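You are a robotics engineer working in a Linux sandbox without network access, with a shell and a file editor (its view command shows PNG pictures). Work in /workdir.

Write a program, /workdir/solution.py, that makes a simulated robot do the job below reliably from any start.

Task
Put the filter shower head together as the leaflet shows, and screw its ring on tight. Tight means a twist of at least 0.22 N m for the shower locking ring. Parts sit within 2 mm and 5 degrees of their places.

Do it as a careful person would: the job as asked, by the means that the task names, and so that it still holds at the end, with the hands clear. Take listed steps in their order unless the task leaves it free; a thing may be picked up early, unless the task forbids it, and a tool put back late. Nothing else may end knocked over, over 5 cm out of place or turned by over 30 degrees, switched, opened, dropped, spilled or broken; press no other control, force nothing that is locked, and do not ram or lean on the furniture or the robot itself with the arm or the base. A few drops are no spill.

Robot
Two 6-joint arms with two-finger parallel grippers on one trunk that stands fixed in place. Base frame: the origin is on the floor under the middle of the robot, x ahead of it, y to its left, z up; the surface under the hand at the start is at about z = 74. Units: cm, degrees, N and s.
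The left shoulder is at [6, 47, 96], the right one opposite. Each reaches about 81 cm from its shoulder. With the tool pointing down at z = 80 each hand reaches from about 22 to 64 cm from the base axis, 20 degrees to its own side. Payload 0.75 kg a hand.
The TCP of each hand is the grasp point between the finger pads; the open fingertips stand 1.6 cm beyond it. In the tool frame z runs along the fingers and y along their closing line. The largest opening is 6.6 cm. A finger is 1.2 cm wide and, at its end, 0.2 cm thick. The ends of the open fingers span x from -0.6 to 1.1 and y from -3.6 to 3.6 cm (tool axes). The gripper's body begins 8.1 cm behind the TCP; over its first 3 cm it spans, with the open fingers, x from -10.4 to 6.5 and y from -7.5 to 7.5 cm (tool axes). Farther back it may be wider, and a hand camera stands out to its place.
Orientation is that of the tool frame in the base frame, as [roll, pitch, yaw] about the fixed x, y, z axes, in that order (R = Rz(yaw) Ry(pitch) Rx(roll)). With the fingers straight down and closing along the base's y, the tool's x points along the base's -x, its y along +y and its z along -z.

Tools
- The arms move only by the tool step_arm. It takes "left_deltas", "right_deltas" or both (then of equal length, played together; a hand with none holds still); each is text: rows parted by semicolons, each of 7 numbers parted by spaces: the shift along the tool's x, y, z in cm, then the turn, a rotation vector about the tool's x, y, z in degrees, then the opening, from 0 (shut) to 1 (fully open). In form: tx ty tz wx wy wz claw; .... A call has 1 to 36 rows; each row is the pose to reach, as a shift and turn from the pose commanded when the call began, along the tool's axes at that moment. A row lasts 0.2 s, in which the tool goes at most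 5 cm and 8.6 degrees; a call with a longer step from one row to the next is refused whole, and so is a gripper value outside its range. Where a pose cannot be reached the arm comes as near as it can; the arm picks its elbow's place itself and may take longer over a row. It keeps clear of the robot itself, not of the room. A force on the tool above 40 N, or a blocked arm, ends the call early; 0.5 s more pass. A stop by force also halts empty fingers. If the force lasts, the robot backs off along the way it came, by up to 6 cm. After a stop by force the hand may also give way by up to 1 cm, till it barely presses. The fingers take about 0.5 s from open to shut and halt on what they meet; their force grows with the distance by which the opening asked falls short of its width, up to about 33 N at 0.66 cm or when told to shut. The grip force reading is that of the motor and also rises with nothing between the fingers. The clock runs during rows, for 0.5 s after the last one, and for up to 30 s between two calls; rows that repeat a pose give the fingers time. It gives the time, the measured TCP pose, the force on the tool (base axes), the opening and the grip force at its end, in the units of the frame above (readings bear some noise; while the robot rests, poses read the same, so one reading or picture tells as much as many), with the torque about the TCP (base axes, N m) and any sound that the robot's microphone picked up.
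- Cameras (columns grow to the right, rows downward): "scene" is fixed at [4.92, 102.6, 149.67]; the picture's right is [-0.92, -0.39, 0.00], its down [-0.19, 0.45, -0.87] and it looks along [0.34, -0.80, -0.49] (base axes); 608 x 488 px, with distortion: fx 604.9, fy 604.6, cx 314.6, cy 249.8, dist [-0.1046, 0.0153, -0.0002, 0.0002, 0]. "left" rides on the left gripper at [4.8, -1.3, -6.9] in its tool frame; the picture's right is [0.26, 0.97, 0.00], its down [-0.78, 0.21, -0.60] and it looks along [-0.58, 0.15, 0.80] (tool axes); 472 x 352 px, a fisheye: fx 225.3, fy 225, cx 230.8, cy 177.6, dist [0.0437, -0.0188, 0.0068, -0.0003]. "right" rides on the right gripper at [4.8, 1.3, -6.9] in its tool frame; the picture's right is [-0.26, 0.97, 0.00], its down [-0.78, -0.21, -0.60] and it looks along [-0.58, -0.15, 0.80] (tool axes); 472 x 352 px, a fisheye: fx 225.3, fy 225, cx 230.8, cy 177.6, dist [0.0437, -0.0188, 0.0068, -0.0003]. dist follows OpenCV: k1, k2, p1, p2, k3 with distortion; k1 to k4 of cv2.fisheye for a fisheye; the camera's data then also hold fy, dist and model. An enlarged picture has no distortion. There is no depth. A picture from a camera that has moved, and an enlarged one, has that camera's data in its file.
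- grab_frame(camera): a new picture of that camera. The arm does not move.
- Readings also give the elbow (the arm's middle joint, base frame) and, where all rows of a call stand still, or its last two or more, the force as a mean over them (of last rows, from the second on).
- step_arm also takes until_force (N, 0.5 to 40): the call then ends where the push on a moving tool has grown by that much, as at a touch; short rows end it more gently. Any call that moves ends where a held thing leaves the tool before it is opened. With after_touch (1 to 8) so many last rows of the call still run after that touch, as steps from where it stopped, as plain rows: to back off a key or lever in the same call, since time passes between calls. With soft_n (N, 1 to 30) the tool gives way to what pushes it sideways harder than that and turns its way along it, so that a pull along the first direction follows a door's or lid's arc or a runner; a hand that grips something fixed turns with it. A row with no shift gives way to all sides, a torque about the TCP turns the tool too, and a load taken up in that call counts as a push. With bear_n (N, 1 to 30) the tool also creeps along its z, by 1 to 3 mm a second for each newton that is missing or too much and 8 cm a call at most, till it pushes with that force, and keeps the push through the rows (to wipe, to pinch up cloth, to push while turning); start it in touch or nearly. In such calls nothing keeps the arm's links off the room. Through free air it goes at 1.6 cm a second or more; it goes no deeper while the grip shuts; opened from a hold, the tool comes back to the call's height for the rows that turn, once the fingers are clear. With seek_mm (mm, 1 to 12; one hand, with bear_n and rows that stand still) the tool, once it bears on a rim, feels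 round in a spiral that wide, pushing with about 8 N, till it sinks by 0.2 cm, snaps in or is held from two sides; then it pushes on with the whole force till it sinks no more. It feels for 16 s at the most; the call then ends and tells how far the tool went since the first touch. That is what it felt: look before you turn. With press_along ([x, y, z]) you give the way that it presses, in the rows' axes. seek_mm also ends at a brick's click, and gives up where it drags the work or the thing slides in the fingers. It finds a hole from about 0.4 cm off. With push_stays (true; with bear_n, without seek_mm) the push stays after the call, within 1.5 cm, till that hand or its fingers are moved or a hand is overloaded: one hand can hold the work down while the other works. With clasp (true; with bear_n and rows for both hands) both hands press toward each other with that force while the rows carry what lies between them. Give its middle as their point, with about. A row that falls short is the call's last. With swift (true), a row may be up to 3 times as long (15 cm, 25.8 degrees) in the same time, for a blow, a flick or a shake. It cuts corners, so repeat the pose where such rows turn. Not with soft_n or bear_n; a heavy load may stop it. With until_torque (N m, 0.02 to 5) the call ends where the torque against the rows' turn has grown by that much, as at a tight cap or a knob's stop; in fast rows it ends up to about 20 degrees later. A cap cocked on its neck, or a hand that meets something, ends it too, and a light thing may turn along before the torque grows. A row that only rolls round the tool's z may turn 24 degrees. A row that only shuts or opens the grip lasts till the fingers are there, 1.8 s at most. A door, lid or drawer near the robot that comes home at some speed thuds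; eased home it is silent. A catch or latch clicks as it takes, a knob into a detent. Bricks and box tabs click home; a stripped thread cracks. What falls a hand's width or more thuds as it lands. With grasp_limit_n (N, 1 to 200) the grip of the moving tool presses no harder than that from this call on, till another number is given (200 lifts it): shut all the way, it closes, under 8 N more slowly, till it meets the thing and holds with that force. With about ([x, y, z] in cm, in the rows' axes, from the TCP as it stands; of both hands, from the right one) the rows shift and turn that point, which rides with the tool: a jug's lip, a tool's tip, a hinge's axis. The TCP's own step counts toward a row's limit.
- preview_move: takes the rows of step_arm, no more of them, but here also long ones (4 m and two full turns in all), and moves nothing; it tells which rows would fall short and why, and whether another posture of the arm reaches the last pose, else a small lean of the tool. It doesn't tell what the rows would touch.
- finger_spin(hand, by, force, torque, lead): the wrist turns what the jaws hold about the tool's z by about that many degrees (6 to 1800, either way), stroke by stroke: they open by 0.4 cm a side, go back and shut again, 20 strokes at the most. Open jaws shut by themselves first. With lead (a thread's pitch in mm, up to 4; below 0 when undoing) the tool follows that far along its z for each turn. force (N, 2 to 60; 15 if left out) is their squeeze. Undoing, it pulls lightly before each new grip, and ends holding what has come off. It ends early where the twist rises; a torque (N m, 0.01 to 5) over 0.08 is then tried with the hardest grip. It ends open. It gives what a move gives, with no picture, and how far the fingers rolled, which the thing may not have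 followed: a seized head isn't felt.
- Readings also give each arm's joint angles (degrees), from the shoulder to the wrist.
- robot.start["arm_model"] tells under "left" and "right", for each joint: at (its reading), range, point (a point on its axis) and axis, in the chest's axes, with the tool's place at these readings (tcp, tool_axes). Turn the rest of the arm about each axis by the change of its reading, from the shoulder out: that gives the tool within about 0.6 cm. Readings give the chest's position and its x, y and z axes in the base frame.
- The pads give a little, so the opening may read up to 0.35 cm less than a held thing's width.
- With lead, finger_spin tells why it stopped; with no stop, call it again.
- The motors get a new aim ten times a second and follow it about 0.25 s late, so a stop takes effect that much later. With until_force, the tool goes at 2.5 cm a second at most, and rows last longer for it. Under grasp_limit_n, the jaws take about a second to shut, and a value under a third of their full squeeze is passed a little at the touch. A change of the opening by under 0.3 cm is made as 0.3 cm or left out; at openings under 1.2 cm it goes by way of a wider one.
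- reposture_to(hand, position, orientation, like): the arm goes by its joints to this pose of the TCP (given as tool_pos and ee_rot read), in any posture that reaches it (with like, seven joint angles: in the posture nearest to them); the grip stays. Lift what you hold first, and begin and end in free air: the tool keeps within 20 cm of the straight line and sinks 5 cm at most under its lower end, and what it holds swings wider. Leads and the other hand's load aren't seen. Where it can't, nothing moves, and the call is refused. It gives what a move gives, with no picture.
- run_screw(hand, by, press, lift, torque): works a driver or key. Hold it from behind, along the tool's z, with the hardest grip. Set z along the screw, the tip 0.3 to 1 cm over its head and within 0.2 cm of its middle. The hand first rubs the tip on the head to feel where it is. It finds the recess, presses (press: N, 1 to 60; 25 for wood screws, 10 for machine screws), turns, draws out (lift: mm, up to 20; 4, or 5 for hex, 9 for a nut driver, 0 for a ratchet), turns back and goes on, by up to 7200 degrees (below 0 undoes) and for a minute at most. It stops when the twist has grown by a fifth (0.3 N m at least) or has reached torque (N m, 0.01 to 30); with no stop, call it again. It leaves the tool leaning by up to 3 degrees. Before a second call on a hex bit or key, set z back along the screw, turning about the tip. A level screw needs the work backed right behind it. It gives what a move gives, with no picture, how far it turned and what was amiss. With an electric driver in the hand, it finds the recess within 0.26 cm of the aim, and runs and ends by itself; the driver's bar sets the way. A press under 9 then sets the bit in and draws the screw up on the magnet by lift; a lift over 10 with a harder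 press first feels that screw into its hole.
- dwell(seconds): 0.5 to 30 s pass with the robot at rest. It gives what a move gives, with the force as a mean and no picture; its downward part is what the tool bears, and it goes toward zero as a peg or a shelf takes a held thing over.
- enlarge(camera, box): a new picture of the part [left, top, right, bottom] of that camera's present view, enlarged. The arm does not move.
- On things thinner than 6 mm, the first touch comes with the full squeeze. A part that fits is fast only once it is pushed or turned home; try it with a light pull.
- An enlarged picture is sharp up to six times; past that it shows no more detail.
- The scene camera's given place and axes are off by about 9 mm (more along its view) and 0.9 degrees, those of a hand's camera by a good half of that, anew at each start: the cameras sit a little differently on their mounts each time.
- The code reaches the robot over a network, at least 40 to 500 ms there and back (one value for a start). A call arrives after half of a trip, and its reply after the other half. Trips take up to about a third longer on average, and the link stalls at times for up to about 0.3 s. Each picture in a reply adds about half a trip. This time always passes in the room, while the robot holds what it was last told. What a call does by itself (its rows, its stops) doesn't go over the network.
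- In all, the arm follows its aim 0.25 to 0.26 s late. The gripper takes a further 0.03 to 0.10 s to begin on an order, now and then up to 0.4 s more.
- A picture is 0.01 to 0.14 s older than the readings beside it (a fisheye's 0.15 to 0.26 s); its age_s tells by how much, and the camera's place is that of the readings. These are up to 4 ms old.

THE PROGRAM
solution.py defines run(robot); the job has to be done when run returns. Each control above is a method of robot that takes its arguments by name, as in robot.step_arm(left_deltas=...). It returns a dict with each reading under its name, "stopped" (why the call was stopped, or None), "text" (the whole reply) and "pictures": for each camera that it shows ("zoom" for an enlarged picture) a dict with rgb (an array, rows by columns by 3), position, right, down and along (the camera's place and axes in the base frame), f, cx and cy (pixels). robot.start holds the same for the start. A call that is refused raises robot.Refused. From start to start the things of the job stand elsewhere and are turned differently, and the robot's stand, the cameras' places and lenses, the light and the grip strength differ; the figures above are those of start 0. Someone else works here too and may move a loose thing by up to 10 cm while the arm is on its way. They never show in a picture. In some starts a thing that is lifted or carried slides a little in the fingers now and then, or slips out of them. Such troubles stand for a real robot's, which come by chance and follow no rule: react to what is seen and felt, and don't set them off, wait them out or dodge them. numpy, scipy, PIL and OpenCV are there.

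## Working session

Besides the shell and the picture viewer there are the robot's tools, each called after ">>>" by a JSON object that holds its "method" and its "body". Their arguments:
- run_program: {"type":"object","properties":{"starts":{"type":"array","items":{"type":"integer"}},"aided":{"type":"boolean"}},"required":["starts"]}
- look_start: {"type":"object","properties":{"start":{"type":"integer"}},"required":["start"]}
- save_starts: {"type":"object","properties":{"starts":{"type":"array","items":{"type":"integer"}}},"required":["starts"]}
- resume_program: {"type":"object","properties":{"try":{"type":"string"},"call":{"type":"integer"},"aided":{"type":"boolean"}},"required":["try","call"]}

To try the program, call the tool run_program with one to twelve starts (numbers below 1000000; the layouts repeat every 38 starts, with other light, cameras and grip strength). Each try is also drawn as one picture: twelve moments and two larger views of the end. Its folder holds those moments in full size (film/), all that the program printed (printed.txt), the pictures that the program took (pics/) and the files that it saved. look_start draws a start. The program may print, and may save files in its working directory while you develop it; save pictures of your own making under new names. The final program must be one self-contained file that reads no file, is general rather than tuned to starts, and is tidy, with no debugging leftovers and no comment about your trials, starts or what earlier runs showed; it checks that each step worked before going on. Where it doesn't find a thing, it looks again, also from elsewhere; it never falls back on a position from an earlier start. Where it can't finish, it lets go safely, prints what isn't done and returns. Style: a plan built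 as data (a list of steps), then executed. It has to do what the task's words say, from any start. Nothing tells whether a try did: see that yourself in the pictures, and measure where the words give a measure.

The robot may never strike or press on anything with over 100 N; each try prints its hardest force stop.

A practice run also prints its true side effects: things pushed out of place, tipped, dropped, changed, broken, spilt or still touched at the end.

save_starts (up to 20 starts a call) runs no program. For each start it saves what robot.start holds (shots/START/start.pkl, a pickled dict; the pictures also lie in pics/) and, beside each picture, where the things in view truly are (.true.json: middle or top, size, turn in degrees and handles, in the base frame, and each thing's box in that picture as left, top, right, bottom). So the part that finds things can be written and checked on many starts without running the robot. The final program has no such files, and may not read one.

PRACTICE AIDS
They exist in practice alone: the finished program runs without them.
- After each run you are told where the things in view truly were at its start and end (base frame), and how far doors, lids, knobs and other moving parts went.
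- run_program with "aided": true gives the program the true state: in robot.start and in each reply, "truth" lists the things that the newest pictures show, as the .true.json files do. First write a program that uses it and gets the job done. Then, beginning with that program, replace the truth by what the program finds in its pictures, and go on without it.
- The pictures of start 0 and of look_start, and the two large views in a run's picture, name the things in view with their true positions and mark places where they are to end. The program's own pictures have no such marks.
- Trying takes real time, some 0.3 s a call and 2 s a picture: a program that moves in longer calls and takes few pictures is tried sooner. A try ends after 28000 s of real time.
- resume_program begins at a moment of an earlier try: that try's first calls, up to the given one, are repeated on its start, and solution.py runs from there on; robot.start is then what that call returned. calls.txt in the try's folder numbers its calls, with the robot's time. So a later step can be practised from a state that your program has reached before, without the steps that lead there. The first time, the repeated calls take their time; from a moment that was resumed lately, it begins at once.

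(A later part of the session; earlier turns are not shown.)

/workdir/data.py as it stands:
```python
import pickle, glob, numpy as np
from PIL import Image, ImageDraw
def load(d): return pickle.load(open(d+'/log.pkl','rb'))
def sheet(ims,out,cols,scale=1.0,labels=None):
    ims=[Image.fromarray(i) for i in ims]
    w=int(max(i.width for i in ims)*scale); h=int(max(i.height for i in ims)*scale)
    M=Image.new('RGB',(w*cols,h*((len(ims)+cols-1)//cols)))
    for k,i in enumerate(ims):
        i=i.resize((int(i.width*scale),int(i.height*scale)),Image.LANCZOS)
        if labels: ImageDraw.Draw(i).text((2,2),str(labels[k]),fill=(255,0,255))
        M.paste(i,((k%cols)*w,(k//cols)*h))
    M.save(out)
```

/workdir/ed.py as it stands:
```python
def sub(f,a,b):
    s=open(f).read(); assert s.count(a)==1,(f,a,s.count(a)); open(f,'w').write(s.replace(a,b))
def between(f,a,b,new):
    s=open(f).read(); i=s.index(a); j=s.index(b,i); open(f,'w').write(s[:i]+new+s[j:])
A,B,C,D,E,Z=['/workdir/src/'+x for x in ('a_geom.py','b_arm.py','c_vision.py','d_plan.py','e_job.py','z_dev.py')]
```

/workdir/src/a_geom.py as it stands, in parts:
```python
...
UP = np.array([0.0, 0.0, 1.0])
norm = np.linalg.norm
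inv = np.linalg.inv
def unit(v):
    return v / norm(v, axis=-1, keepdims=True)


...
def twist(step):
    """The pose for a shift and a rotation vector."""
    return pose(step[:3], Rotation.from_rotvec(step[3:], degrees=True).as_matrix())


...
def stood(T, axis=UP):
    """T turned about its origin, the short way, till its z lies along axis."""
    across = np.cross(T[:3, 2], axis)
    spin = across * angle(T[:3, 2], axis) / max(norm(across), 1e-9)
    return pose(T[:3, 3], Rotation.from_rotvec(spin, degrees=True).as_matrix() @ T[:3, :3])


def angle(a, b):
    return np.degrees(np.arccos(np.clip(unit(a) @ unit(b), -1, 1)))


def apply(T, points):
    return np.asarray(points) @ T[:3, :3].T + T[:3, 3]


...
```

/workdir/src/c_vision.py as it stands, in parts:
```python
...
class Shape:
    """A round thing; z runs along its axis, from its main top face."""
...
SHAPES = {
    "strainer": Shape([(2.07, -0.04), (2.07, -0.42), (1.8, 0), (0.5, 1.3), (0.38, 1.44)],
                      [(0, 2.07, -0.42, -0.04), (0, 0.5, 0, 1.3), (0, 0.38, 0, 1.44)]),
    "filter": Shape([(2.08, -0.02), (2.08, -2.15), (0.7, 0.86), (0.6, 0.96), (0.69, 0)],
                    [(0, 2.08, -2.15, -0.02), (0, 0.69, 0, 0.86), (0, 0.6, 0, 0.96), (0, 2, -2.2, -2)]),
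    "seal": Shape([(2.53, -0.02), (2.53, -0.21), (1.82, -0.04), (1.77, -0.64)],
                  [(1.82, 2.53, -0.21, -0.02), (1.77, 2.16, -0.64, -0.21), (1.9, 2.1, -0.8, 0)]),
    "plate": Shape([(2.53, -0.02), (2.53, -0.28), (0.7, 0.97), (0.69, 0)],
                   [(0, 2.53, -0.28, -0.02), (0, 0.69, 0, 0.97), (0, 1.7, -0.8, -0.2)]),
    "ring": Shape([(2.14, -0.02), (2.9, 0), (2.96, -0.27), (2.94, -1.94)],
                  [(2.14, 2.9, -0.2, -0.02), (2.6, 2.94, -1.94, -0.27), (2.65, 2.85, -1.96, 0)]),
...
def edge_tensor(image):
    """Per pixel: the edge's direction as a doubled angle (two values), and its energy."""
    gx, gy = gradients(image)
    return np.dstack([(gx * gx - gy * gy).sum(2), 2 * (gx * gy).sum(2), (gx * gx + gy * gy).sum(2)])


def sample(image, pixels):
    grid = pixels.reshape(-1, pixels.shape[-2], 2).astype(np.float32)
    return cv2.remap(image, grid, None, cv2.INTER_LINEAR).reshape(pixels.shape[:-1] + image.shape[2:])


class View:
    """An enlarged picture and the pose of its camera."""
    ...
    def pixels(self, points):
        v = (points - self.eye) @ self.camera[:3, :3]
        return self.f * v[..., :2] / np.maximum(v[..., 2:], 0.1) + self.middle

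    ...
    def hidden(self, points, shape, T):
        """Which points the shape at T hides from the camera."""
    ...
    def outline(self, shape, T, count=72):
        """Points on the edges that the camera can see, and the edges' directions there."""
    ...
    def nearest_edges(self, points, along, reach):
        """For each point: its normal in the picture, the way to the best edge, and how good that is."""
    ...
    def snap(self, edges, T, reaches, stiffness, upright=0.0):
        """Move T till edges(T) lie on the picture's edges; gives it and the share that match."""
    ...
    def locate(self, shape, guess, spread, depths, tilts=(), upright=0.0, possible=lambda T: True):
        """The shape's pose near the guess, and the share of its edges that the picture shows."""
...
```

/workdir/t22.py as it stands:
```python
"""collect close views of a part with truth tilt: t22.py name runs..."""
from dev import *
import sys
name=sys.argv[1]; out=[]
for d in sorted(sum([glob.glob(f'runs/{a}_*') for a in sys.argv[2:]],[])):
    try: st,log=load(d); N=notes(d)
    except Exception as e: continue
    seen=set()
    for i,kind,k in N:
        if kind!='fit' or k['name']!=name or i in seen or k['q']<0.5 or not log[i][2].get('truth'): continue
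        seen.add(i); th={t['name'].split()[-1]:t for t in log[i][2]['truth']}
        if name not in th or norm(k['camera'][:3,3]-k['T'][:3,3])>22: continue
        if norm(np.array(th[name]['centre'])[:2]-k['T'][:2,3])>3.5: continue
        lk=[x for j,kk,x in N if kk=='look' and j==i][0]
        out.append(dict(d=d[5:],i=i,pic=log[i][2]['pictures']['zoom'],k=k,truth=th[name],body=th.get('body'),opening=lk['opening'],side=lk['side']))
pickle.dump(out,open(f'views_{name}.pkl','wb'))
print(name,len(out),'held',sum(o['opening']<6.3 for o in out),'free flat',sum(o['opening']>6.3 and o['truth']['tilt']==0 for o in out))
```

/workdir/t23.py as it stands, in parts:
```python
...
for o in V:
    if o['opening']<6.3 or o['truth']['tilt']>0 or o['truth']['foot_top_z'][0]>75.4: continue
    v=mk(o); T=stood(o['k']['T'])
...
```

View /workdir/pics/m.png

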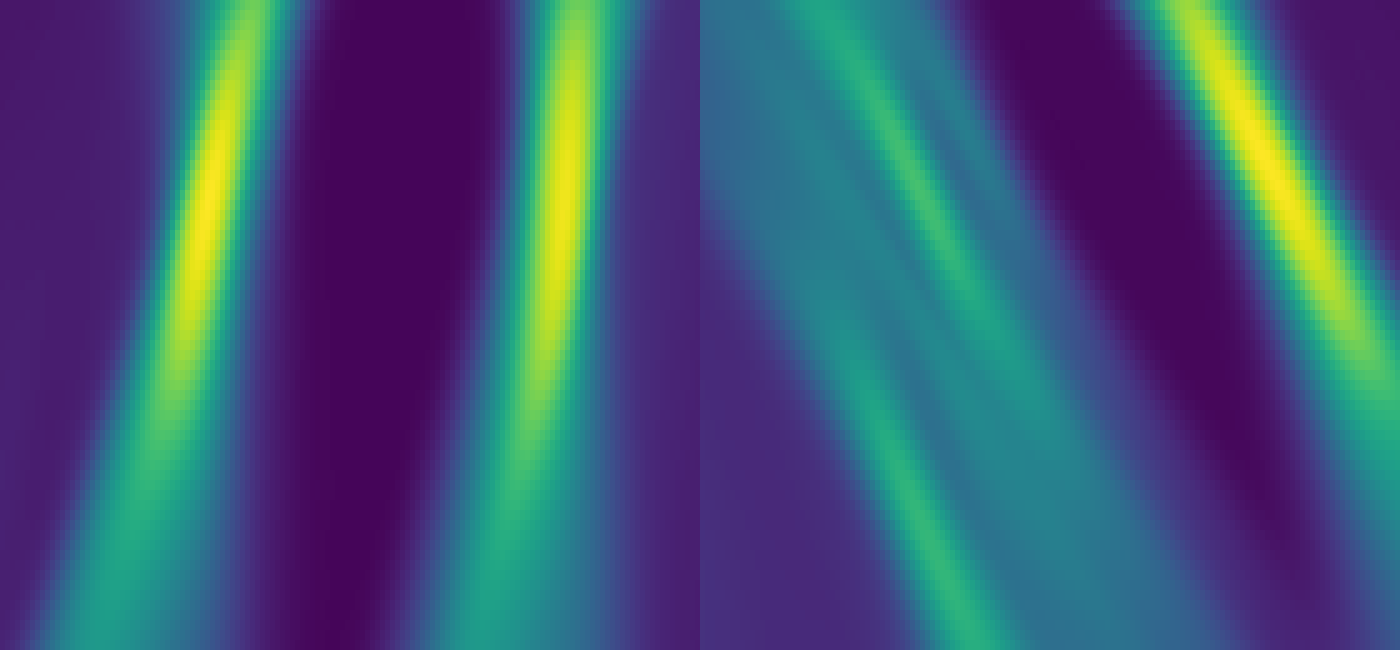

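```bash
cd /workdir; cat > t24.py <<'E'
"""bundle the seal's silhouette circles"""
from dev import *
import sys
V=pickle.load(open('views_seal.pkl','rb'))
def mk(o):
    k=o['k']; v=View(o['pic'],k['camera']); v.free=np.unpackbits(k['free']).reshape(v.free.shape); v.cover=[]
    return v
G=[]
for o in V:
    if not o['d'].startswith('019') and o['opening']>6.3 and False: continue
    if o['truth']['tilt']>1: continue
    v=mk(o); G.append([o,v,stood(o['k']['T'])])
print(len(G),[ (g[0]['d'],g[0]['i'],g[0]['opening']<6.3) for g in G][:0])
x=np.array([2.53,-0.18,1.81,-0.1,1.85,-0.76])
def arcs(x,T,eye):
    e=apply(inv(T),eye); a=np.linspace(0,2*np.pi,90,endpoint=False); c,s=np.cos(a),np.sin(a); P=[];A=[];I=[]
    for j,(r,z,inner,top) in enumerate([(2.53,-.02,0,1),(x[0],x[1],0,0),(x[2],x[3],1,1),(x[4],x[5],1,0)]):
        facing=((e[0]*c+e[1]*s-r)*(-1 if inner else 1))/e[2]
        ok=facing<-.03 if top else facing>(.12 if inner else .03)
        P.append(np.c_[r*c,r*s,0*a+z][ok]); A.append(np.c_[-s,c,0*a][ok]); I+=[(j,t) for t in a[ok]]
    return apply(T,np.vstack(P)),np.vstack(A)@T[:3,:3].T,np.array(I)
for it in range(4):
    obs=[]
    for g in G:
        o,v,T=g; T,q=v.snap(lambda T:arcs(x,T,v.eye)[:2],T,(5,4,3,3,2),np.repeat([5,0.002],3),30); g[2]=T
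        P,A,I=arcs(x,T,v.eye); n,way,w=v.nearest_edges(P,A,3); ok=w>.5
        obs.append((I[ok],(v.pixels(P)+n*way[:,None])[ok],n[ok]))
    def res(p):
        out=[]; C=np.array([[2.53,-.02],p[0:2],p[2:4],p[4:6]])
        for j,(g,(I,px,n)) in enumerate(zip(G,obs)):
            s=p[6+5*j:11+5*j]; T=g[2]@twist(np.r_[s,0]); r,z=C[I[:,0].astype(int)].T; a=I[:,1]
            out.append(((g[1].pixels(apply(T,np.c_[r*np.cos(a),r*np.sin(a),z]))-px)*n).sum(1)/g[1].f*norm(T[:3,3]-g[1].eye)/0.03); out.append(np.degrees(T[:2,2])/0.5)
        return np.concatenate(out)
    from scipy.sparse import lil_matrix
    S=lil_matrix((sum(len(o[0])+2 for o in obs),6+5*len(G))); S[:,:6]=1; r0=0
    for j,o in enumerate(obs): S[r0:r0+len(o[0])+2,6+5*j:11+5*j]=1; r0+=len(o[0])+2
    r=least_squares(res,np.r_[x,np.zeros(5*len(G))],loss='soft_l1',jac_sparsity=S,x_scale='jac',max_nfev=30); x=r.x[:6]; print(x.round(3).tolist(),np.sqrt((r.fun**2).mean())*.03)
    for j,g in enumerate(G): g[2]=g[2]@twist(np.r_[r.x[6+5*j:11+5*j],0])
E
time python3 t24.py
```

```text
55 []
[2.53, -0.209, 1.833, -0.077, 1.855, -0.768] 0.007886612923356802
[2.53, -0.21, 1.833, -0.078, 1.856, -0.768] 0.007856781241546174
[2.53, -0.21, 1.833, -0.079, 1.856, -0.769] 0.007823326146027156
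[2.53, -0.21, 1.833, -0.079, 1.856, -0.769] 0.007871891040335489
real	0m6.243s
user	0m5.928s
sys	0m0.594s
```

```bash
cd /workdir; cat > t25.py <<'E'
from dev import *
import sys
V=pickle.load(open('views_seal.pkl','rb'))
def mk(o):
    k=o['k']; v=View(o['pic'],k['camera']); v.free=np.unpackbits(k['free']).reshape(v.free.shape); v.cover=[]
    return v
NEW=Shape([(2.53,-0.02),(2.53,-0.21),(1.83,-0.08),(1.855,-0.77)],[(1.83,2.53,-0.21,-0.08),(1.93,2.53,-0.1,-0.02),(1.855,2.14,-0.77,-0.21),(1.9,2.1,-.8,0)])
def sil(v,S,T,count=72):
    P,A=v.outline(S,T,count); ok=~v.hidden(P+2*unit(P-v.eye),S,T); return P[ok],A[ok]
rows=[]
for o in V:
    v=mk(o); T0=o['k']['T']; out=[]
    red=copy(v); red.tensor=edge_tensor(np.dstack([np.clip(v.tint[...,0],0.05,0.55)*40]*3))
    for vv,e in ((v,lambda T:v.outline(SHAPES['seal'],T)),(v,lambda T:v.outline(NEW,T)),(v,lambda T:sil(v,NEW,T)),(red,lambda T:sil(v,NEW,T))):
        T,q=vv.snap(e,T0,(8,6,5,4,3,3,2,2,2),np.repeat([5,0.002],3)); out+=[angle(T[:3,2],UP),q]
    rows.append([o['opening']<6.3,o['truth']['tilt']]+out)
R=np.array(rows)
for h in (0,1):
    r=R[R[:,0]==h]; print('held',h,len(r))
    for j in range(4):
        e=r[:,2+2*j]-r[:,1]; print('  ',j,'mean %.2f rms %.2f max %.1f q %.2f'%(e.mean(),np.sqrt((e*e).mean()),abs(e).max(),r[:,3+2*j].mean()))
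print(R[R[:,0]==1][::3].round(1))
E
time python3 t25.py
```

```text
held 0 73
   0 mean 0.66 rms 1.32 max 2.4 q 0.76
   1 mean 0.31 rms 0.49 max 1.2 q 0.84
   2 mean 0.30 rms 0.45 max 1.1 q 0.92
   3 mean 1.10 rms 1.46 max 3.0 q 0.76
held 1 78
   0 mean -1.29 rms 3.91 max 5.1 q 0.71
   1 mean -0.01 rms 0.57 max 1.8 q 0.77
   2 mean -0.12 rms 0.59 max 1.6 q 0.93
   3 mean 0.78 rms 1.97 max 7.6 q 0.77
[[ 1.   1.   5.5  0.8  1.7  0.8  1.6  1.   2.4  0.9]
 [ 1.   3.   6.8  0.7  2.3  0.8  2.7  1.   2.5  0.8]
 [ 1.   4.   0.7  0.7  4.1  0.8  3.9  1.   3.6  0.9]
 [ 1.   5.   1.2  0.7  4.9  0.8  4.8  0.9  7.4  0.6]
 [ 1.   4.   1.3  0.7  4.7  0.7  4.1  0.9  7.5  0.6]
 [ 1.   4.   1.2  0.7  4.1  0.8  4.1  0.9  4.8  0.6]
 [ 1.   4.   1.1  0.7  5.2  0.7  4.7  0.9  5.7  0.6]
 [ 1.   5.   1.5  0.6  4.8  0.7  4.3  0.8  7.4  0.7]
 [ 1.   4.   0.7  0.7  4.3  0.8  4.2  0.9  5.8  0.7]
 [ 1.   4.   0.4  0.7  4.6  0.7  4.2  0.9  8.2  0.6]
 [ 1.   5.   1.1  0.7  4.8  0.8  4.4  0.9  4.1  0.5]
 [ 1.   4.   1.4  0.7  4.6  0.8  4.3  0.9 11.6  0.7]
 [ 1.   4.   0.2  0.7  4.5  0.7  4.   0.9 10.   0.6]
 [ 1.   4.   0.8  0.7  4.8  0.7  4.5  0.9 10.2  0.6]
 [ 1.   4.   0.4  0.7  4.7  0.8  4.5  0.9  6.8  0.5]
 [ 1.   5.   1.2  0.7  5.4  0.7  5.1  0.8  6.8  0.6]
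 [ 1.   5.   0.9  0.7  5.3  0.8  5.1  0.9  7.8  0.5]
 [ 1.   5.   0.8  0.7  5.4  0.8  5.1  0.9  8.1  0.5]
 [ 1.   5.   0.2  0.7  4.1  0.8  3.9  1.   3.6  0.9]
 [ 1.   5.   0.6  0.7  4.3  0.8  4.1  1.   4.   0.9]
 [ 1.   2.   5.9  0.7  2.3  0.8  2.3  0.9  3.5  0.9]
 [ 1.   1.   4.9  0.7  0.8  0.8  1.3  1.   1.7  0.8]
 [ 1.   1.   4.5  0.7  0.8  0.8  1.2  0.9  1.9  0.9]
 [ 1.   1.   5.9  0.7  1.7  0.8  2.1  1.   2.8  0.8]
 [ 1.   1.   5.5  0.7  1.4  0.7  1.6  0.9  2.8  0.8]
 [ 1.   0.   4.4  0.7  0.6  0.8  0.6  1.   1.   0.9]]
real	0m17.035s
user	0m16.797s
sys	0m0.712s
```

```bash
cd /workdir; python3 - <<'E'
from ed import *
sub(C,'''Shape([(2.53, -0.02), (2.53, -0.21), (1.82, -0.04), (1.77, -0.64)],
                  [(1.82, 2.53, -0.21, -0.02), (1.77, 2.16, -0.64, -0.21), (1.9, 2.1, -0.8, 0)]),''','''Shape([(2.53, -0.02), (2.53, -0.21), (1.83, -0.08), (1.855, -0.77)],
                  [(1.83, 2.53, -0.21, -0.08), (1.93, 2.53, -0.1, -0.02), (1.855, 2.14, -0.77, -0.21),
                   (1.95, 2.1, -0.8, 0)]),''')
E
cat > t26.py <<'E'
from dev import *
import sys
name=sys.argv[1]
V=pickle.load(open(f'views_{name}.pkl','rb'))
def mk(o):
    k=o['k']; v=View(o['pic'],k['camera']); v.free=np.unpackbits(k['free']).reshape(v.free.shape); v.cover=[(Shape(*c),T) for c,T in k['cover']]
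    return v
if len(sys.argv)==2:
  for j,o in enumerate(V):
    T=o['k']['T']; print(j,o['d'],o['i'],'held' if o['opening']<6.3 else 'free',o['truth']['tilt'],'fit %.1f q %.2f z %.2f'%(angle(T[:3,2],UP),o['k']['q'],T[2,3]),o['truth']['centre'][2])
else:
  ims=[];lab=[]
  for j in map(int,sys.argv[2:]):
    o=V[j]; v=mk(o); T=o['k']['T']; size=640
    c=v.pixels(T[:3,3]); h=3.4*v.f/((T[:3,3]-v.eye)@v.camera[:3,2]); s=size/2/h; M=np.array([[s,0,size/2-s*c[0]],[0,s,size/2-s*c[1]]])
    im=cv2.warpAffine(v.rgb,M,(size,size),flags=cv2.INTER_CUBIC)
    for u in v.pixels(v.outline(SHAPES[name],T,60)[0])*s+M[:,2]: cv2.circle(im,(int(u[0]*16),int(u[1]*16)),18,(255,0,255),-1,cv2.LINE_AA,4)
    ims.append(im); lab.append(f"{j} true {o['truth']['tilt']} fit {angle(T[:3,2],UP):.1f}")
  sheet(ims,'pics/m.png',2 if len(ims)<5 else 3,1 if len(ims)<5 else .8,lab)
E
python3 t26.py plate
```

```text
0 014_start18 290 held 1 fit 9.7 q 0.68 z 86.17 86.4
1 014_start18 292 held 10 fit 1.2 q 0.67 z 84.02 84.3
2 014_start18 304 free 0 fit 0.5 q 0.69 z 80.20 80.6
3 019_start18 286 free 0 fit 0.2 q 0.75 z 74.72 74.9
4 019_start18 288 free 0 fit 0.2 q 0.70 z 74.73 74.9
5 019_start18 295 held 1 fit 9.8 q 0.66 z 84.91 85.0
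6 019_start18 297 held 10 fit 0.7 q 0.64 z 83.77 83.8
7 019_start18 300 held 6 fit 6.2 q 0.64 z 80.61 80.8
8 019_start18 304 held 1 fit 2.2 q 0.70 z 85.26 85.5
9 019_start18 306 held 1 fit 0.7 q 0.74 z 84.23 84.5
10 019_start18 312 held 1 fit 0.2 q 0.73 z 80.53 80.8
11 019_start18 318 free 0 fit 0.2 q 0.71 z 80.35 80.6
12 019_start18 320 free 0 fit 0.1 q 0.79 z 80.39 80.6
13 019_start18 322 free 0 fit 0.3 q 0.70 z 80.36 80.6
14 019_start18 328 held 0 fit 9.8 q 0.67 z 84.86 84.9
15 019_start18 330 held 10 fit 0.5 q 0.67 z 83.20 83.3
16 019_start18 337 held 9 fit 1.0 q 0.67 z 80.85 80.9
17 019_start18 341 held 8 fit 0.6 q 0.70 z 84.68 84.8
18 019_start18 343 held 9 fit 0.5 q 0.70 z 83.50 83.6
19 019_start18 348 held 7 fit 5.9 q 0.62 z 80.71 81.0
20 019_start18 352 held 2 fit 7.4 q 0.72 z 85.03 85.1
21 019_start18 354 held 9 fit 1.9 q 0.71 z 84.20 84.4
22 019_start18 362 held 8 fit 0.6 q 0.69 z 80.74 80.9
23 019_start18 366 held 8 fit 7.4 q 0.73 z 78.59 78.8
24 019_start18 392 free 0 fit 0.2 q 0.77 z 75.88 76.1
25 019_start18 394 free 0 fit 0.2 q 0.73 z 75.89 76.1
26 019_start18 405 held 1 fit 10.3 q 0.66 z 84.96 85.1
27 019_start18 407 held 10 fit 0.6 q 0.68 z 84.56 84.7
28 019_start18 415 held 9 fit 0.7 q 0.70 z 81.24 81.4
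29 019_start18 419 held 10 fit 0.5 q 0.69 z 85.11 85.2
30 019_start18 421 held 9 fit 9.2 q 0.69 z 84.94 85.2
31 019_start18 427 held 0 fit 10.4 q 0.68 z 81.07 81.1
32 019_start18 431 held 10 fit 9.8 q 0.68 z 84.80 85.0
33 019_start18 433 held 1 fit 8.8 q 0.68 z 83.18 83.3
34 019_start18 437 held 8 fit 7.4 q 0.73 z 80.71 80.9
35 019_start2 170 free 12 fit 12.4 q 0.76 z 74.96 75.2
36 019_start2 172 free 12 fit 12.7 q 0.70 z 74.93 75.2
37 019_start2 178 held 1 fit 9.1 q 0.69 z 84.75 85.0
38 019_start2 180 held 9 fit 1.7 q 0.70 z 83.52 83.8
39 019_start2 183 held 6 fit 4.4 q 0.70 z 80.32 80.8
40 019_start2 187 held 1 fit 0.5 q 0.71 z 85.06 85.5
41 019_start2 189 held 1 fit 0.8 q 0.74 z 83.93 84.4
42 019_start2 192 held 1 fit 0.9 q 0.73 z 80.30 80.8
43 019_start2 198 free 0 fit 0.3 q 0.69 z 80.20 80.6
44 019_start2 200 free 0 fit 0.1 q 0.71 z 80.24 80.6
45 019_start2 202 free 0 fit 2.2 q 0.55 z 80.13 80.6
46 019_start2 208 held 2 fit 9.1 q 0.67 z 84.91 85.1
47 019_start2 210 held 11 fit 2.9 q 0.68 z 83.46 83.7
48 019_start2 213 held 3 fit 2.1 q 0.69 z 80.21 80.7
49 019_start2 219 free 0 fit 0.4 q 0.62 z 80.23 80.6
50 019_start2 221 free 0 fit 0.2 q 0.71 z 80.23 80.6
51 019_start2 223 free 0 fit 2.4 q 0.63 z 80.10 80.6
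52 019_start2 229 held 3 fit 8.6 q 0.66 z 84.97 85.2
53 019_start2 231 held 11 fit 3.4 q 0.66 z 83.32 83.6
54 019_start2 234 held 5 fit 2.6 q 0.74 z 80.26 80.8
55 019_start2 238 held 2 fit 0.6 q 0.73 z 78.81 79.4
56 019_start2 263 free 0 fit 0.5 q 0.74 z 75.66 76.1
57 019_start2 265 free 0 fit 0.4 q 0.69 z 75.64 76.1
58 019_start2 272 held 1 fit 8.5 q 0.68 z 84.53 84.7
59 019_start2 274 held 8 fit 0.9 q 0.73 z 83.86 84.0
60 019_start2 280 held 3 fit 2.0 q 0.78 z 80.35 80.7
61 019_start2 286 free 0 fit 0.2 q 0.70 z 80.32 80.6
```

```bash
cd /workdir; python3 t26.py plate 5 9 10 4
```

```text
(no output)
```

View /workdir/pics/m.png

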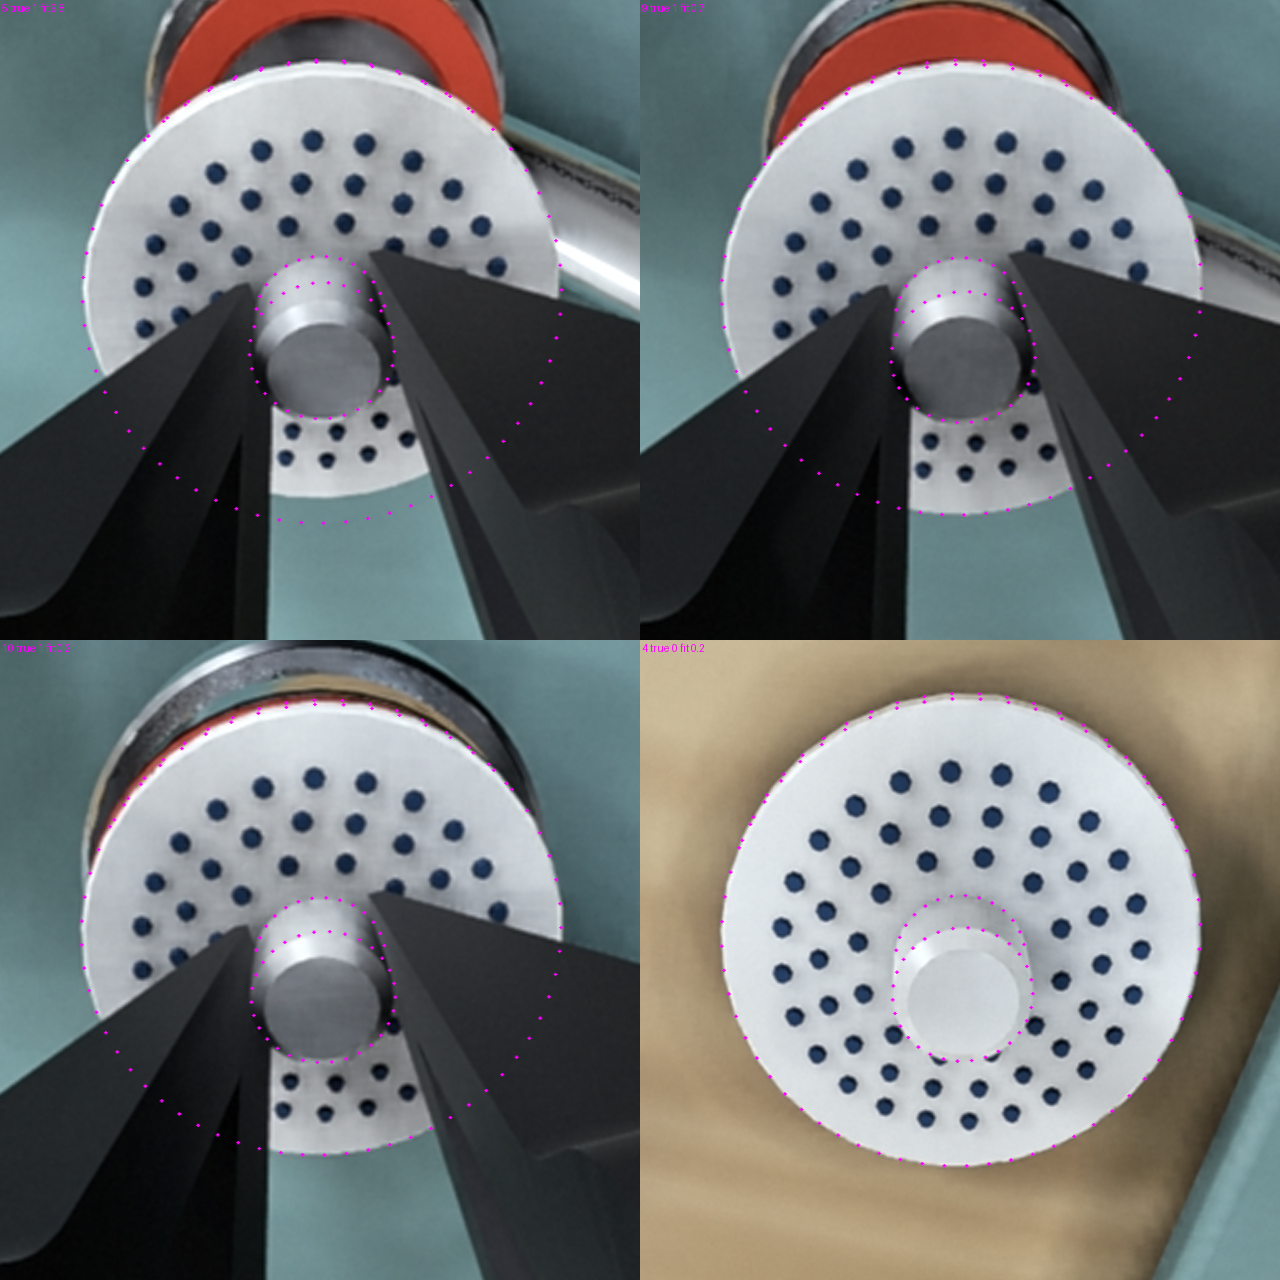

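```bash
cd /workdir; cat > t27.py <<'E'
"""profile map of a part: edge response over (r,z), from flat free views; t27.py name r0 r1 z0 z1"""
from dev import *
import sys
from scipy.ndimage import maximum_filter
name=sys.argv[1]; r0,r1,z0,z1=map(float,sys.argv[2:6])
V=pickle.load(open(f'views_{name}.pkl','rb'))
def mk(o):
    k=o['k']; v=View(o['pic'],k['camera']); v.free=np.unpackbits(k['free']).reshape(v.free.shape); v.cover=[]; return v
Z=np.arange(z1,z0,-.02);RR=np.arange(r0,r1,.01)
acc={0:[],1:[],2:[]}
for o in V:
    if o['opening']<6.3 or o['truth']['tilt']>0: continue
    if name!='plate' and o['truth']['foot_top_z'][0]>75.4: continue
    v=mk(o); T=stood(o['k']['T']); S=SHAPES[name]
    T,q=v.snap(lambda T:v.outline(S,T,120),T,(3,3,2,2,2),np.repeat([5,0.002],3),100)
    eye=apply(inv(T),v.eye); slant=angle(eye,UP); b=np.arctan2(eye[1],eye[0])
    for half in (0,1,2):
        a=b+np.pi*half+np.linspace(-1.5,1.5,60)*(2.09 if half==2 else 1); M=np.zeros((len(Z),len(RR)))
        for iz,z in enumerate(Z):
            pts=apply(T,np.stack([RR[:,None]*np.cos(a),RR[:,None]*np.sin(a),0*RR[:,None]*a+z],-1)); al=np.stack([-np.sin(a),np.cos(a),0*a],-1)@T[:3,:3].T
            at=v.pixels(pts); nr=unit(v.pixels(pts+.01*al)-at)[...,::-1]*(1,-1); t=sample(v.tensor,at); nx,ny=nr[...,0],nr[...,1]
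            e=np.sqrt(np.maximum(t[...,0]*(nx*nx-ny*ny)+t[...,1]*2*nx*ny,0)); e=e/(e+4)
            M[iz]=(e*sample(v.free,at)).mean(1)
        acc[half].append(M)
ims=[]
for k,Ms in acc.items():
    M=np.mean(Ms,0); pk=np.argwhere((M==maximum_filter(M,(9,7)))&(M>.45*M.max())); print(len(Ms),['near','far','all'][k],[(float(round(RR[j],2)),float(round(Z[i],2)),float(round(M[i,j],2))) for i,j in pk])
    ims.append(cv2.resize(cv2.applyColorMap((M/M.max()*255).astype(np.uint8),cv2.COLORMAP_VIRIDIS)[...,::-1],(420,420),interpolation=cv2.INTER_NEAREST))
sheet(ims,'pics/m.png',3,1)
E
python3 t27.py plate 2.2 2.8 -0.6 0.3;python3 t27.py plate 0.3 0.9 -0.3 1.4; (python3 t22.py ring 013 014 015 016 017 018 019; python3 t22.py filter 014 015 019)& python3 t22.py strainer 014 015 019; wait
```

```text
17 near [(2.54, -0.14, 0.81)]
17 far [(2.52, -0.0, 0.75)]
17 all [(2.54, -0.06, 0.77)]
17 near [(0.55, 1.16, 0.39), (0.71, 1.02, 0.38), (0.71, 0.12, 0.36), (0.9, -0.28, 0.18)]
17 far [(0.52, 1.4, 0.38), (0.55, 1.14, 0.38), (0.71, 0.96, 0.53)]
17 all [(0.79, 1.32, 0.23), (0.55, 1.14, 0.38), (0.7, 0.98, 0.45)]
strainer 31 held 16 free flat 13
ring 36 held 15 free flat 21
filter 31 held 16 free flat 15
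```

```bash
cd /workdir; cat > t28.py <<'E'
"""bundle all circles of a part"""
from dev import *
import sys
from scipy.sparse import lil_matrix
name=sys.argv[1]
V=pickle.load(open(f'views_{name}.pkl','rb'))
if name=='plate':
    SHAPES['plate']=Shape([(2.52,-0.02),(2.53,-0.17),(0.7,0.98),(0.55,1.14),(0.7,0)],[(0,2.52,-0.17,-0.02),(0,0.7,0,0.98),(0,.55,0,1.14),(0,1.7,-0.66,-0.2)])
S=SHAPES[name]
def mk(o):
    k=o['k']; v=View(o['pic'],k['camera']); v.free=np.unpackbits(k['free']).reshape(v.free.shape); v.cover=[(Shape(*c),T) for c,T in k['cover']]
    return v
G=[]
for o in V:
    if o['truth']['tilt']>1: continue
    v=mk(o); T,q=v.locate(S,stood(o['k']['T']),0.6,(-.4,0,.4),upright=100); G.append([o,v,T])
print(len(G),'held',sum(g[0]['opening']<6.3 for g in G))
C0=np.array(S.circles,float); C=C0.copy(); n=len(C)
def arcs(v,T):
    P=[];A=[];I=[]
    for j,c in enumerate(S.circles):
        p,a=v.outline(Shape([c],S.solids),T,90); L=apply(inv(T),p); ang=np.arctan2(L[:,1],L[:,0])
        P.append(apply(T,np.c_[C[j,0]*np.cos(ang),C[j,0]*np.sin(ang),0*ang+C[j,1]])); A.append(a); I+=[(j,t) for t in ang]
    return np.vstack(P),np.vstack(A),np.array(I)
for it in range(4):
    obs=[]; W=[[] for _ in C]
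    for g in G:
        o,v,T=g; T,q=v.snap(lambda T:arcs(v,T)[:2],T,(4,3,3,2),np.repeat([5,0.002],3),30); g[2]=T
        P,A,I=arcs(v,T); nr,way,w=v.nearest_edges(P,A,3); ok=w>.5; fr=sample(v.free,v.pixels(P)[None])[0]>0
        for j in range(n): W[j]+=list(w[fr&(I[:,0]==j)])
        obs.append((I[ok],(v.pixels(P)+nr*way[:,None])[ok],nr[ok]))
    def res(p):
        out=[]; Cc=p[:2*n].reshape(n,2)
        for j,(g,(I,px,nr)) in enumerate(zip(G,obs)):
            s=p[2*n+5*j:2*n+5+5*j]; T=g[2]@twist(np.r_[s,0]); r,z=Cc[I[:,0].astype(int)].T; a=I[:,1]
            out.append(((g[1].pixels(apply(T,np.c_[r*np.cos(a),r*np.sin(a),z]))-px)*nr).sum(1)/g[1].f*norm(T[:3,3]-g[1].eye)/0.02); out.append(np.degrees(T[:2,2])/(0.4 if g[0]['truth']['tilt']==0 else 1))
        return np.concatenate(out+[(Cc-C0).ravel()/np.r_[1e-5,1e-5,np.full(2*n-2,.1)]])
    Sp=lil_matrix((sum(len(o[0])+2 for o in obs)+2*n,2*n+5*len(G))); Sp[:,:2*n]=1; r0=0
    for j,o in enumerate(obs): Sp[r0:r0+len(o[0])+2,2*n+5*j:2*n+5+5*j]=1; r0+=len(o[0])+2
    r=least_squares(res,np.r_[C.ravel(),np.zeros(5*len(G))],loss='soft_l1',jac_sparsity=Sp,x_scale='jac',max_nfev=30); C=r.x[:2*n].reshape(n,2)
    print(C.round(3).tolist(),round(np.sqrt((r.fun**2).mean())*.02,4),[(len(w),round(float(np.mean(w)),2)) for w in W])
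    for j,g in enumerate(G): g[2]=g[2]@twist(np.r_[r.x[2*n+5*j:2*n+5+5*j],0])
print('was',S.circles)
E
(python3 t28.py plate; python3 t28.py ring) > o1.txt 2>&1 & (python3 t28.py filter; python3 t28.py strainer) > o2.txt 2>&1; wait; cat o1.txt o2.txt
```

```text
31 held 14
[[2.52, -0.02], [2.515, -0.125], [0.694, 1.07], [0.539, 1.245], [0.696, 0.127]] 0.0091 [(2255, 0.85), (1119, 0.93), (1015, 0.52), (1078, 0.57), (536, 0.49)]
[[2.52, -0.02], [2.513, -0.099], [0.693, 1.096], [0.538, 1.274], [0.697, 0.155]] 0.0094 [(2250, 0.91), (1117, 0.95), (1014, 0.51), (1082, 0.58), (534, 0.55)]
[[2.52, -0.02], [2.513, -0.097], [0.692, 1.099], [0.538, 1.276], [0.697, 0.159]] 0.0096 [(2246, 0.91), (1115, 0.95), (1018, 0.51), (1084, 0.57), (533, 0.55)]
[[2.52, -0.02], [2.513, -0.098], [0.692, 1.097], [0.538, 1.275], [0.697, 0.16]] 0.0095 [(2246, 0.91), (1114, 0.95), (1018, 0.51), (1084, 0.57), (533, 0.55)]
was [(2.52, -0.02), (2.53, -0.17), (0.7, 0.98), (0.55, 1.14), (0.7, 0)]
34 held 13
[[2.14, -0.02], [2.894, -0.0], [2.952, -0.29], [2.931, -1.929]] 0.0179 [(3059, 0.75), (2778, 0.83), (1383, 0.49), (991, 0.64)]
[[2.14, -0.02], [2.89, -0.001], [2.946, -0.299], [2.926, -1.926]] 0.0179 [(3058, 0.76), (2778, 0.83), (1390, 0.51), (989, 0.65)]
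[[2.14, -0.02], [2.887, -0.004], [2.943, -0.317], [2.924, -1.922]] 0.0178 [(3058, 0.76), (2781, 0.83), (1384, 0.51), (991, 0.65)]
[[2.14, -0.02], [2.885, -0.007], [2.94, -0.329], [2.922, -1.924]] 0.0179 [(3058, 0.76), (2783, 0.83), (1384, 0.51), (995, 0.65)]
was [(2.14, -0.02), (2.9, 0), (2.96, -0.27), (2.94, -1.94)]
29 held 14
[[2.08, -0.02], [2.085, -2.144], [0.696, 0.82], [0.606, 0.951], [0.692, 0.026]] 0.0094 [(1805, 0.74), (797, 0.85), (899, 0.78), (960, 0.62), (506, 0.75)]
[[2.08, -0.02], [2.086, -2.142], [0.697, 0.817], [0.61, 0.954], [0.692, 0.026]] 0.0102 [(1804, 0.75), (794, 0.86), (906, 0.82), (954, 0.65), (504, 0.78)]
[[2.08, -0.02], [2.086, -2.141], [0.697, 0.815], [0.611, 0.955], [0.692, 0.026]] 0.0106 [(1803, 0.75), (793, 0.86), (901, 0.83), (956, 0.66), (503, 0.78)]
[[2.08, -0.02], [2.086, -2.141], [0.697, 0.815], [0.612, 0.956], [0.693, 0.027]] 0.0109 [(1801, 0.75), (793, 0.86), (902, 0.83), (958, 0.67), (501, 0.78)]
was [(2.08, -0.02), (2.08, -2.15), (0.7, 0.86), (0.6, 0.96), (0.69, 0)]
26 held 13
[[2.07, -0.04], [2.067, -0.417], [1.8, 0.016], [0.502, 1.299], [0.383, 1.452]] 0.0134 [(1472, 0.81), (653, 0.69), (1585, 0.63), (689, 0.57), (727, 0.75)]
[[2.07, -0.04], [2.065, -0.416], [1.799, 0.021], [0.503, 1.294], [0.384, 1.447]] 0.013 [(1471, 0.82), (656, 0.7), (1590, 0.64), (691, 0.58), (725, 0.75)]
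[[2.07, -0.04], [2.064, -0.418], [1.799, 0.021], [0.502, 1.295], [0.384, 1.448]] 0.0132 [(1471, 0.82), (661, 0.7), (1587, 0.63), (692, 0.58), (728, 0.75)]
[[2.07, -0.04], [2.063, -0.419], [1.8, 0.02], [0.502, 1.295], [0.384, 1.448]] 0.0131 [(1475, 0.82), (657, 0.69), (1590, 0.63), (691, 0.58), (729, 0.75)]
was [(2.07, -0.04), (2.07, -0.42), (1.8, 0), (0.5, 1.3), (0.38, 1.44)]
```

```bash
cd /workdir; python3 - <<'E'
from ed import *
between(C,'    "plate": Shape(','    "ring": Shape(','''    "plate": Shape([(2.52, -0.18), (2.515, -0.26), (0.693, 0.94), (0.54, 1.115), (0.697, 0)],
                   [(0, 2.515, -0.26, -0.18), (0, 2.3, -0.2, 0), (0, 0.693, 0, 0.94), (0, 0.54, 0, 1.115),
                    (0, 1.7, -0.68, -0.2)]),
''')
sub(C,'''Shape([(2.08, -0.02), (2.08, -2.15), (0.7, 0.86), (0.6, 0.96), (0.69, 0)],
                    [(0, 2.08, -2.15, -0.02), (0, 0.69, 0, 0.86), (0, 0.6, 0, 0.96), (0, 2, -2.2, -2)]),''','''Shape([(2.08, -0.04), (2.08, -2.16), (0.695, 0.8), (0.61, 0.94), (0.695, 0)],
                    [(0, 2.08, -2.16, -0.04), (0, 0.695, 0, 0.8), (0, 0.61, 0, 0.94), (0, 2, -2.2, -2)]),''')
E
cat > t29.py <<'E'
from dev import *
import sys
name=sys.argv[1]
V=pickle.load(open(f'views_{name}.pkl','rb'))
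def mk(o):
    k=o['k']; v=View(o['pic'],k['camera']); v.free=np.unpackbits(k['free']).reshape(v.free.shape); v.cover=[(Shape(*c),T) for c,T in k['cover']]
    return v
R=[]
for j,o in enumerate(V):
    v=mk(o); held=o['opening']<6.3
    T,q=v.locate(SHAPES[name],o['k']['guess'],1.0,(-.5,0,.5),(10,20)) if held else v.locate(SHAPES[name],stood(o['k']['guess']),2,(-1,0,1),(15,30))
    e=angle(T[:3,2],UP)-o['truth']['tilt']; R.append((held,e,q))
    if abs(e)>1.6: print(j,o['d'],o['i'],held,o['truth']['tilt'],'fit %.1f q %.2f'%(angle(T[:3,2],UP),q))
R=np.array(R)
for h in (0,1):
    r=R[R[:,0]==h]; print(name,'held',h,len(r),'mean %.2f rms %.2f max %.1f q %.2f min %.2f'%(r[:,1].mean(),np.sqrt((r[:,1]**2).mean()),abs(r[:,1]).max(),r[:,2].mean(),r[:,2].min()))
E
(python3 t29.py plate; python3 t29.py ring; python3 t29.py filter) > o1.txt 2>&1 & (python3 t29.py seal; python3 t29.py strainer) > o2.txt 2>&1; wait; cat o1.txt o2.txt
```

```text
6 019_start18 297 True 10 fit 8.1 q 0.72
18 019_start18 343 True 9 fit 7.3 q 0.74
23 019_start18 366 True 8 fit 6.3 q 0.78
27 019_start18 407 True 10 fit 8.3 q 0.76
52 019_start2 229 True 3 fit 1.4 q 0.77
53 019_start2 231 True 11 fit 9.4 q 0.71
plate held 0 19 mean 1.01 rms 1.07 max 1.4 q 0.73 min 0.69
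plate held 1 43 mean -0.64 rms 1.17 max 1.9 q 0.75 min 0.68
7 019_start2 288 False 0 fit 6.6 q 0.62
13 019_start2 312 False 0 fit 1.7 q 0.63
19 019_start2 334 False 0 fit 2.2 q 0.69
ring held 0 21 mean 0.99 rms 1.68 max 6.6 q 0.64 min 0.59
ring held 1 15 mean 0.11 rms 0.68 max 1.4 q 0.65 min 0.55
3 014_start2 59 True 0 fit 2.0 q 0.62
18 019_start2 56 True 1 fit 4.2 q 0.57
19 019_start2 58 True 2 fit 0.2 q 0.59
filter held 0 15 mean 0.67 rms 0.75 max 1.3 q 0.75 min 0.69
filter held 1 16 mean 0.10 rms 1.15 max 3.2 q 0.68 min 0.57
2 014_start18 263 True 5 fit 6.8 q 0.85
seal held 0 73 mean 0.31 rms 0.49 max 1.2 q 0.84 min 0.77
seal held 1 78 mean -0.02 rms 0.55 max 1.8 q 0.77 min 0.72
13 019_start18 53 True 2 fit 0.4 q 0.60
23 019_start3 63 True 0 fit 4.5 q 0.56
strainer held 0 15 mean 0.56 rms 0.75 max 1.6 q 0.69 min 0.54
strainer held 1 16 mean 0.26 rms 1.32 max 4.5 q 0.60 min 0.53
```

```bash
cd /workdir; sed -i "s/^if name=='plate':/if False:/; s#(0.4 if g\[0\]\['truth'\]\['tilt'\]==0 else 1)#(0.08 if g[0]['truth']['tilt']==0 and g[0]['opening']>6.3 else .4)#" t28.py; python3 t28.py plate & python3 t28.py ring > o1.txt; wait; cat o1.txt; python3 t26.py ring 7 13 19 3
```

```text
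31 held 14
[[2.52, -0.18], [2.507, -0.313], [0.695, 0.89], [0.541, 1.064], [0.697, -0.023]] 0.0108 [(2242, 0.9), (1004, 0.95), (1013, 0.51), (1081, 0.57), (544, 0.55)]
[[2.52, -0.18], [2.507, -0.318], [0.696, 0.885], [0.54, 1.06], [0.696, -0.029]] 0.0106 [(2252, 0.91), (1007, 0.96), (1014, 0.52), (1078, 0.58), (543, 0.55)]
[[2.52, -0.18], [2.507, -0.319], [0.696, 0.884], [0.54, 1.06], [0.697, -0.028]] 0.0105 [(2251, 0.91), (1003, 0.96), (1012, 0.52), (1080, 0.58), (549, 0.56)]
[[2.52, -0.18], [2.507, -0.319], [0.696, 0.884], [0.54, 1.06], [0.696, -0.031]] 0.0105 [(2251, 0.91), (1005, 0.96), (1017, 0.52), (1083, 0.58), (549, 0.56)]
was [(2.52, -0.18), (2.515, -0.26), (0.693, 0.94), (0.54, 1.115), (0.697, 0)]
34 held 13
[[2.14, -0.02], [2.894, -0.001], [2.952, -0.289], [2.933, -1.928]] 0.0182 [(3059, 0.75), (2778, 0.83), (1383, 0.49), (991, 0.64)]
[[2.14, -0.02], [2.891, -0.004], [2.946, -0.304], [2.928, -1.928]] 0.0181 [(3058, 0.76), (2776, 0.83), (1379, 0.51), (991, 0.65)]
[[2.14, -0.02], [2.887, -0.007], [2.942, -0.32], [2.927, -1.919]] 0.0181 [(3057, 0.76), (2782, 0.83), (1385, 0.51), (986, 0.65)]
[[2.14, -0.02], [2.885, -0.011], [2.94, -0.332], [2.922, -1.932]] 0.0182 [(3057, 0.76), (2781, 0.83), (1384, 0.51), (992, 0.65)]
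was [(2.14, -0.02), (2.9, 0), (2.96, -0.27), (2.94, -1.94)]
```

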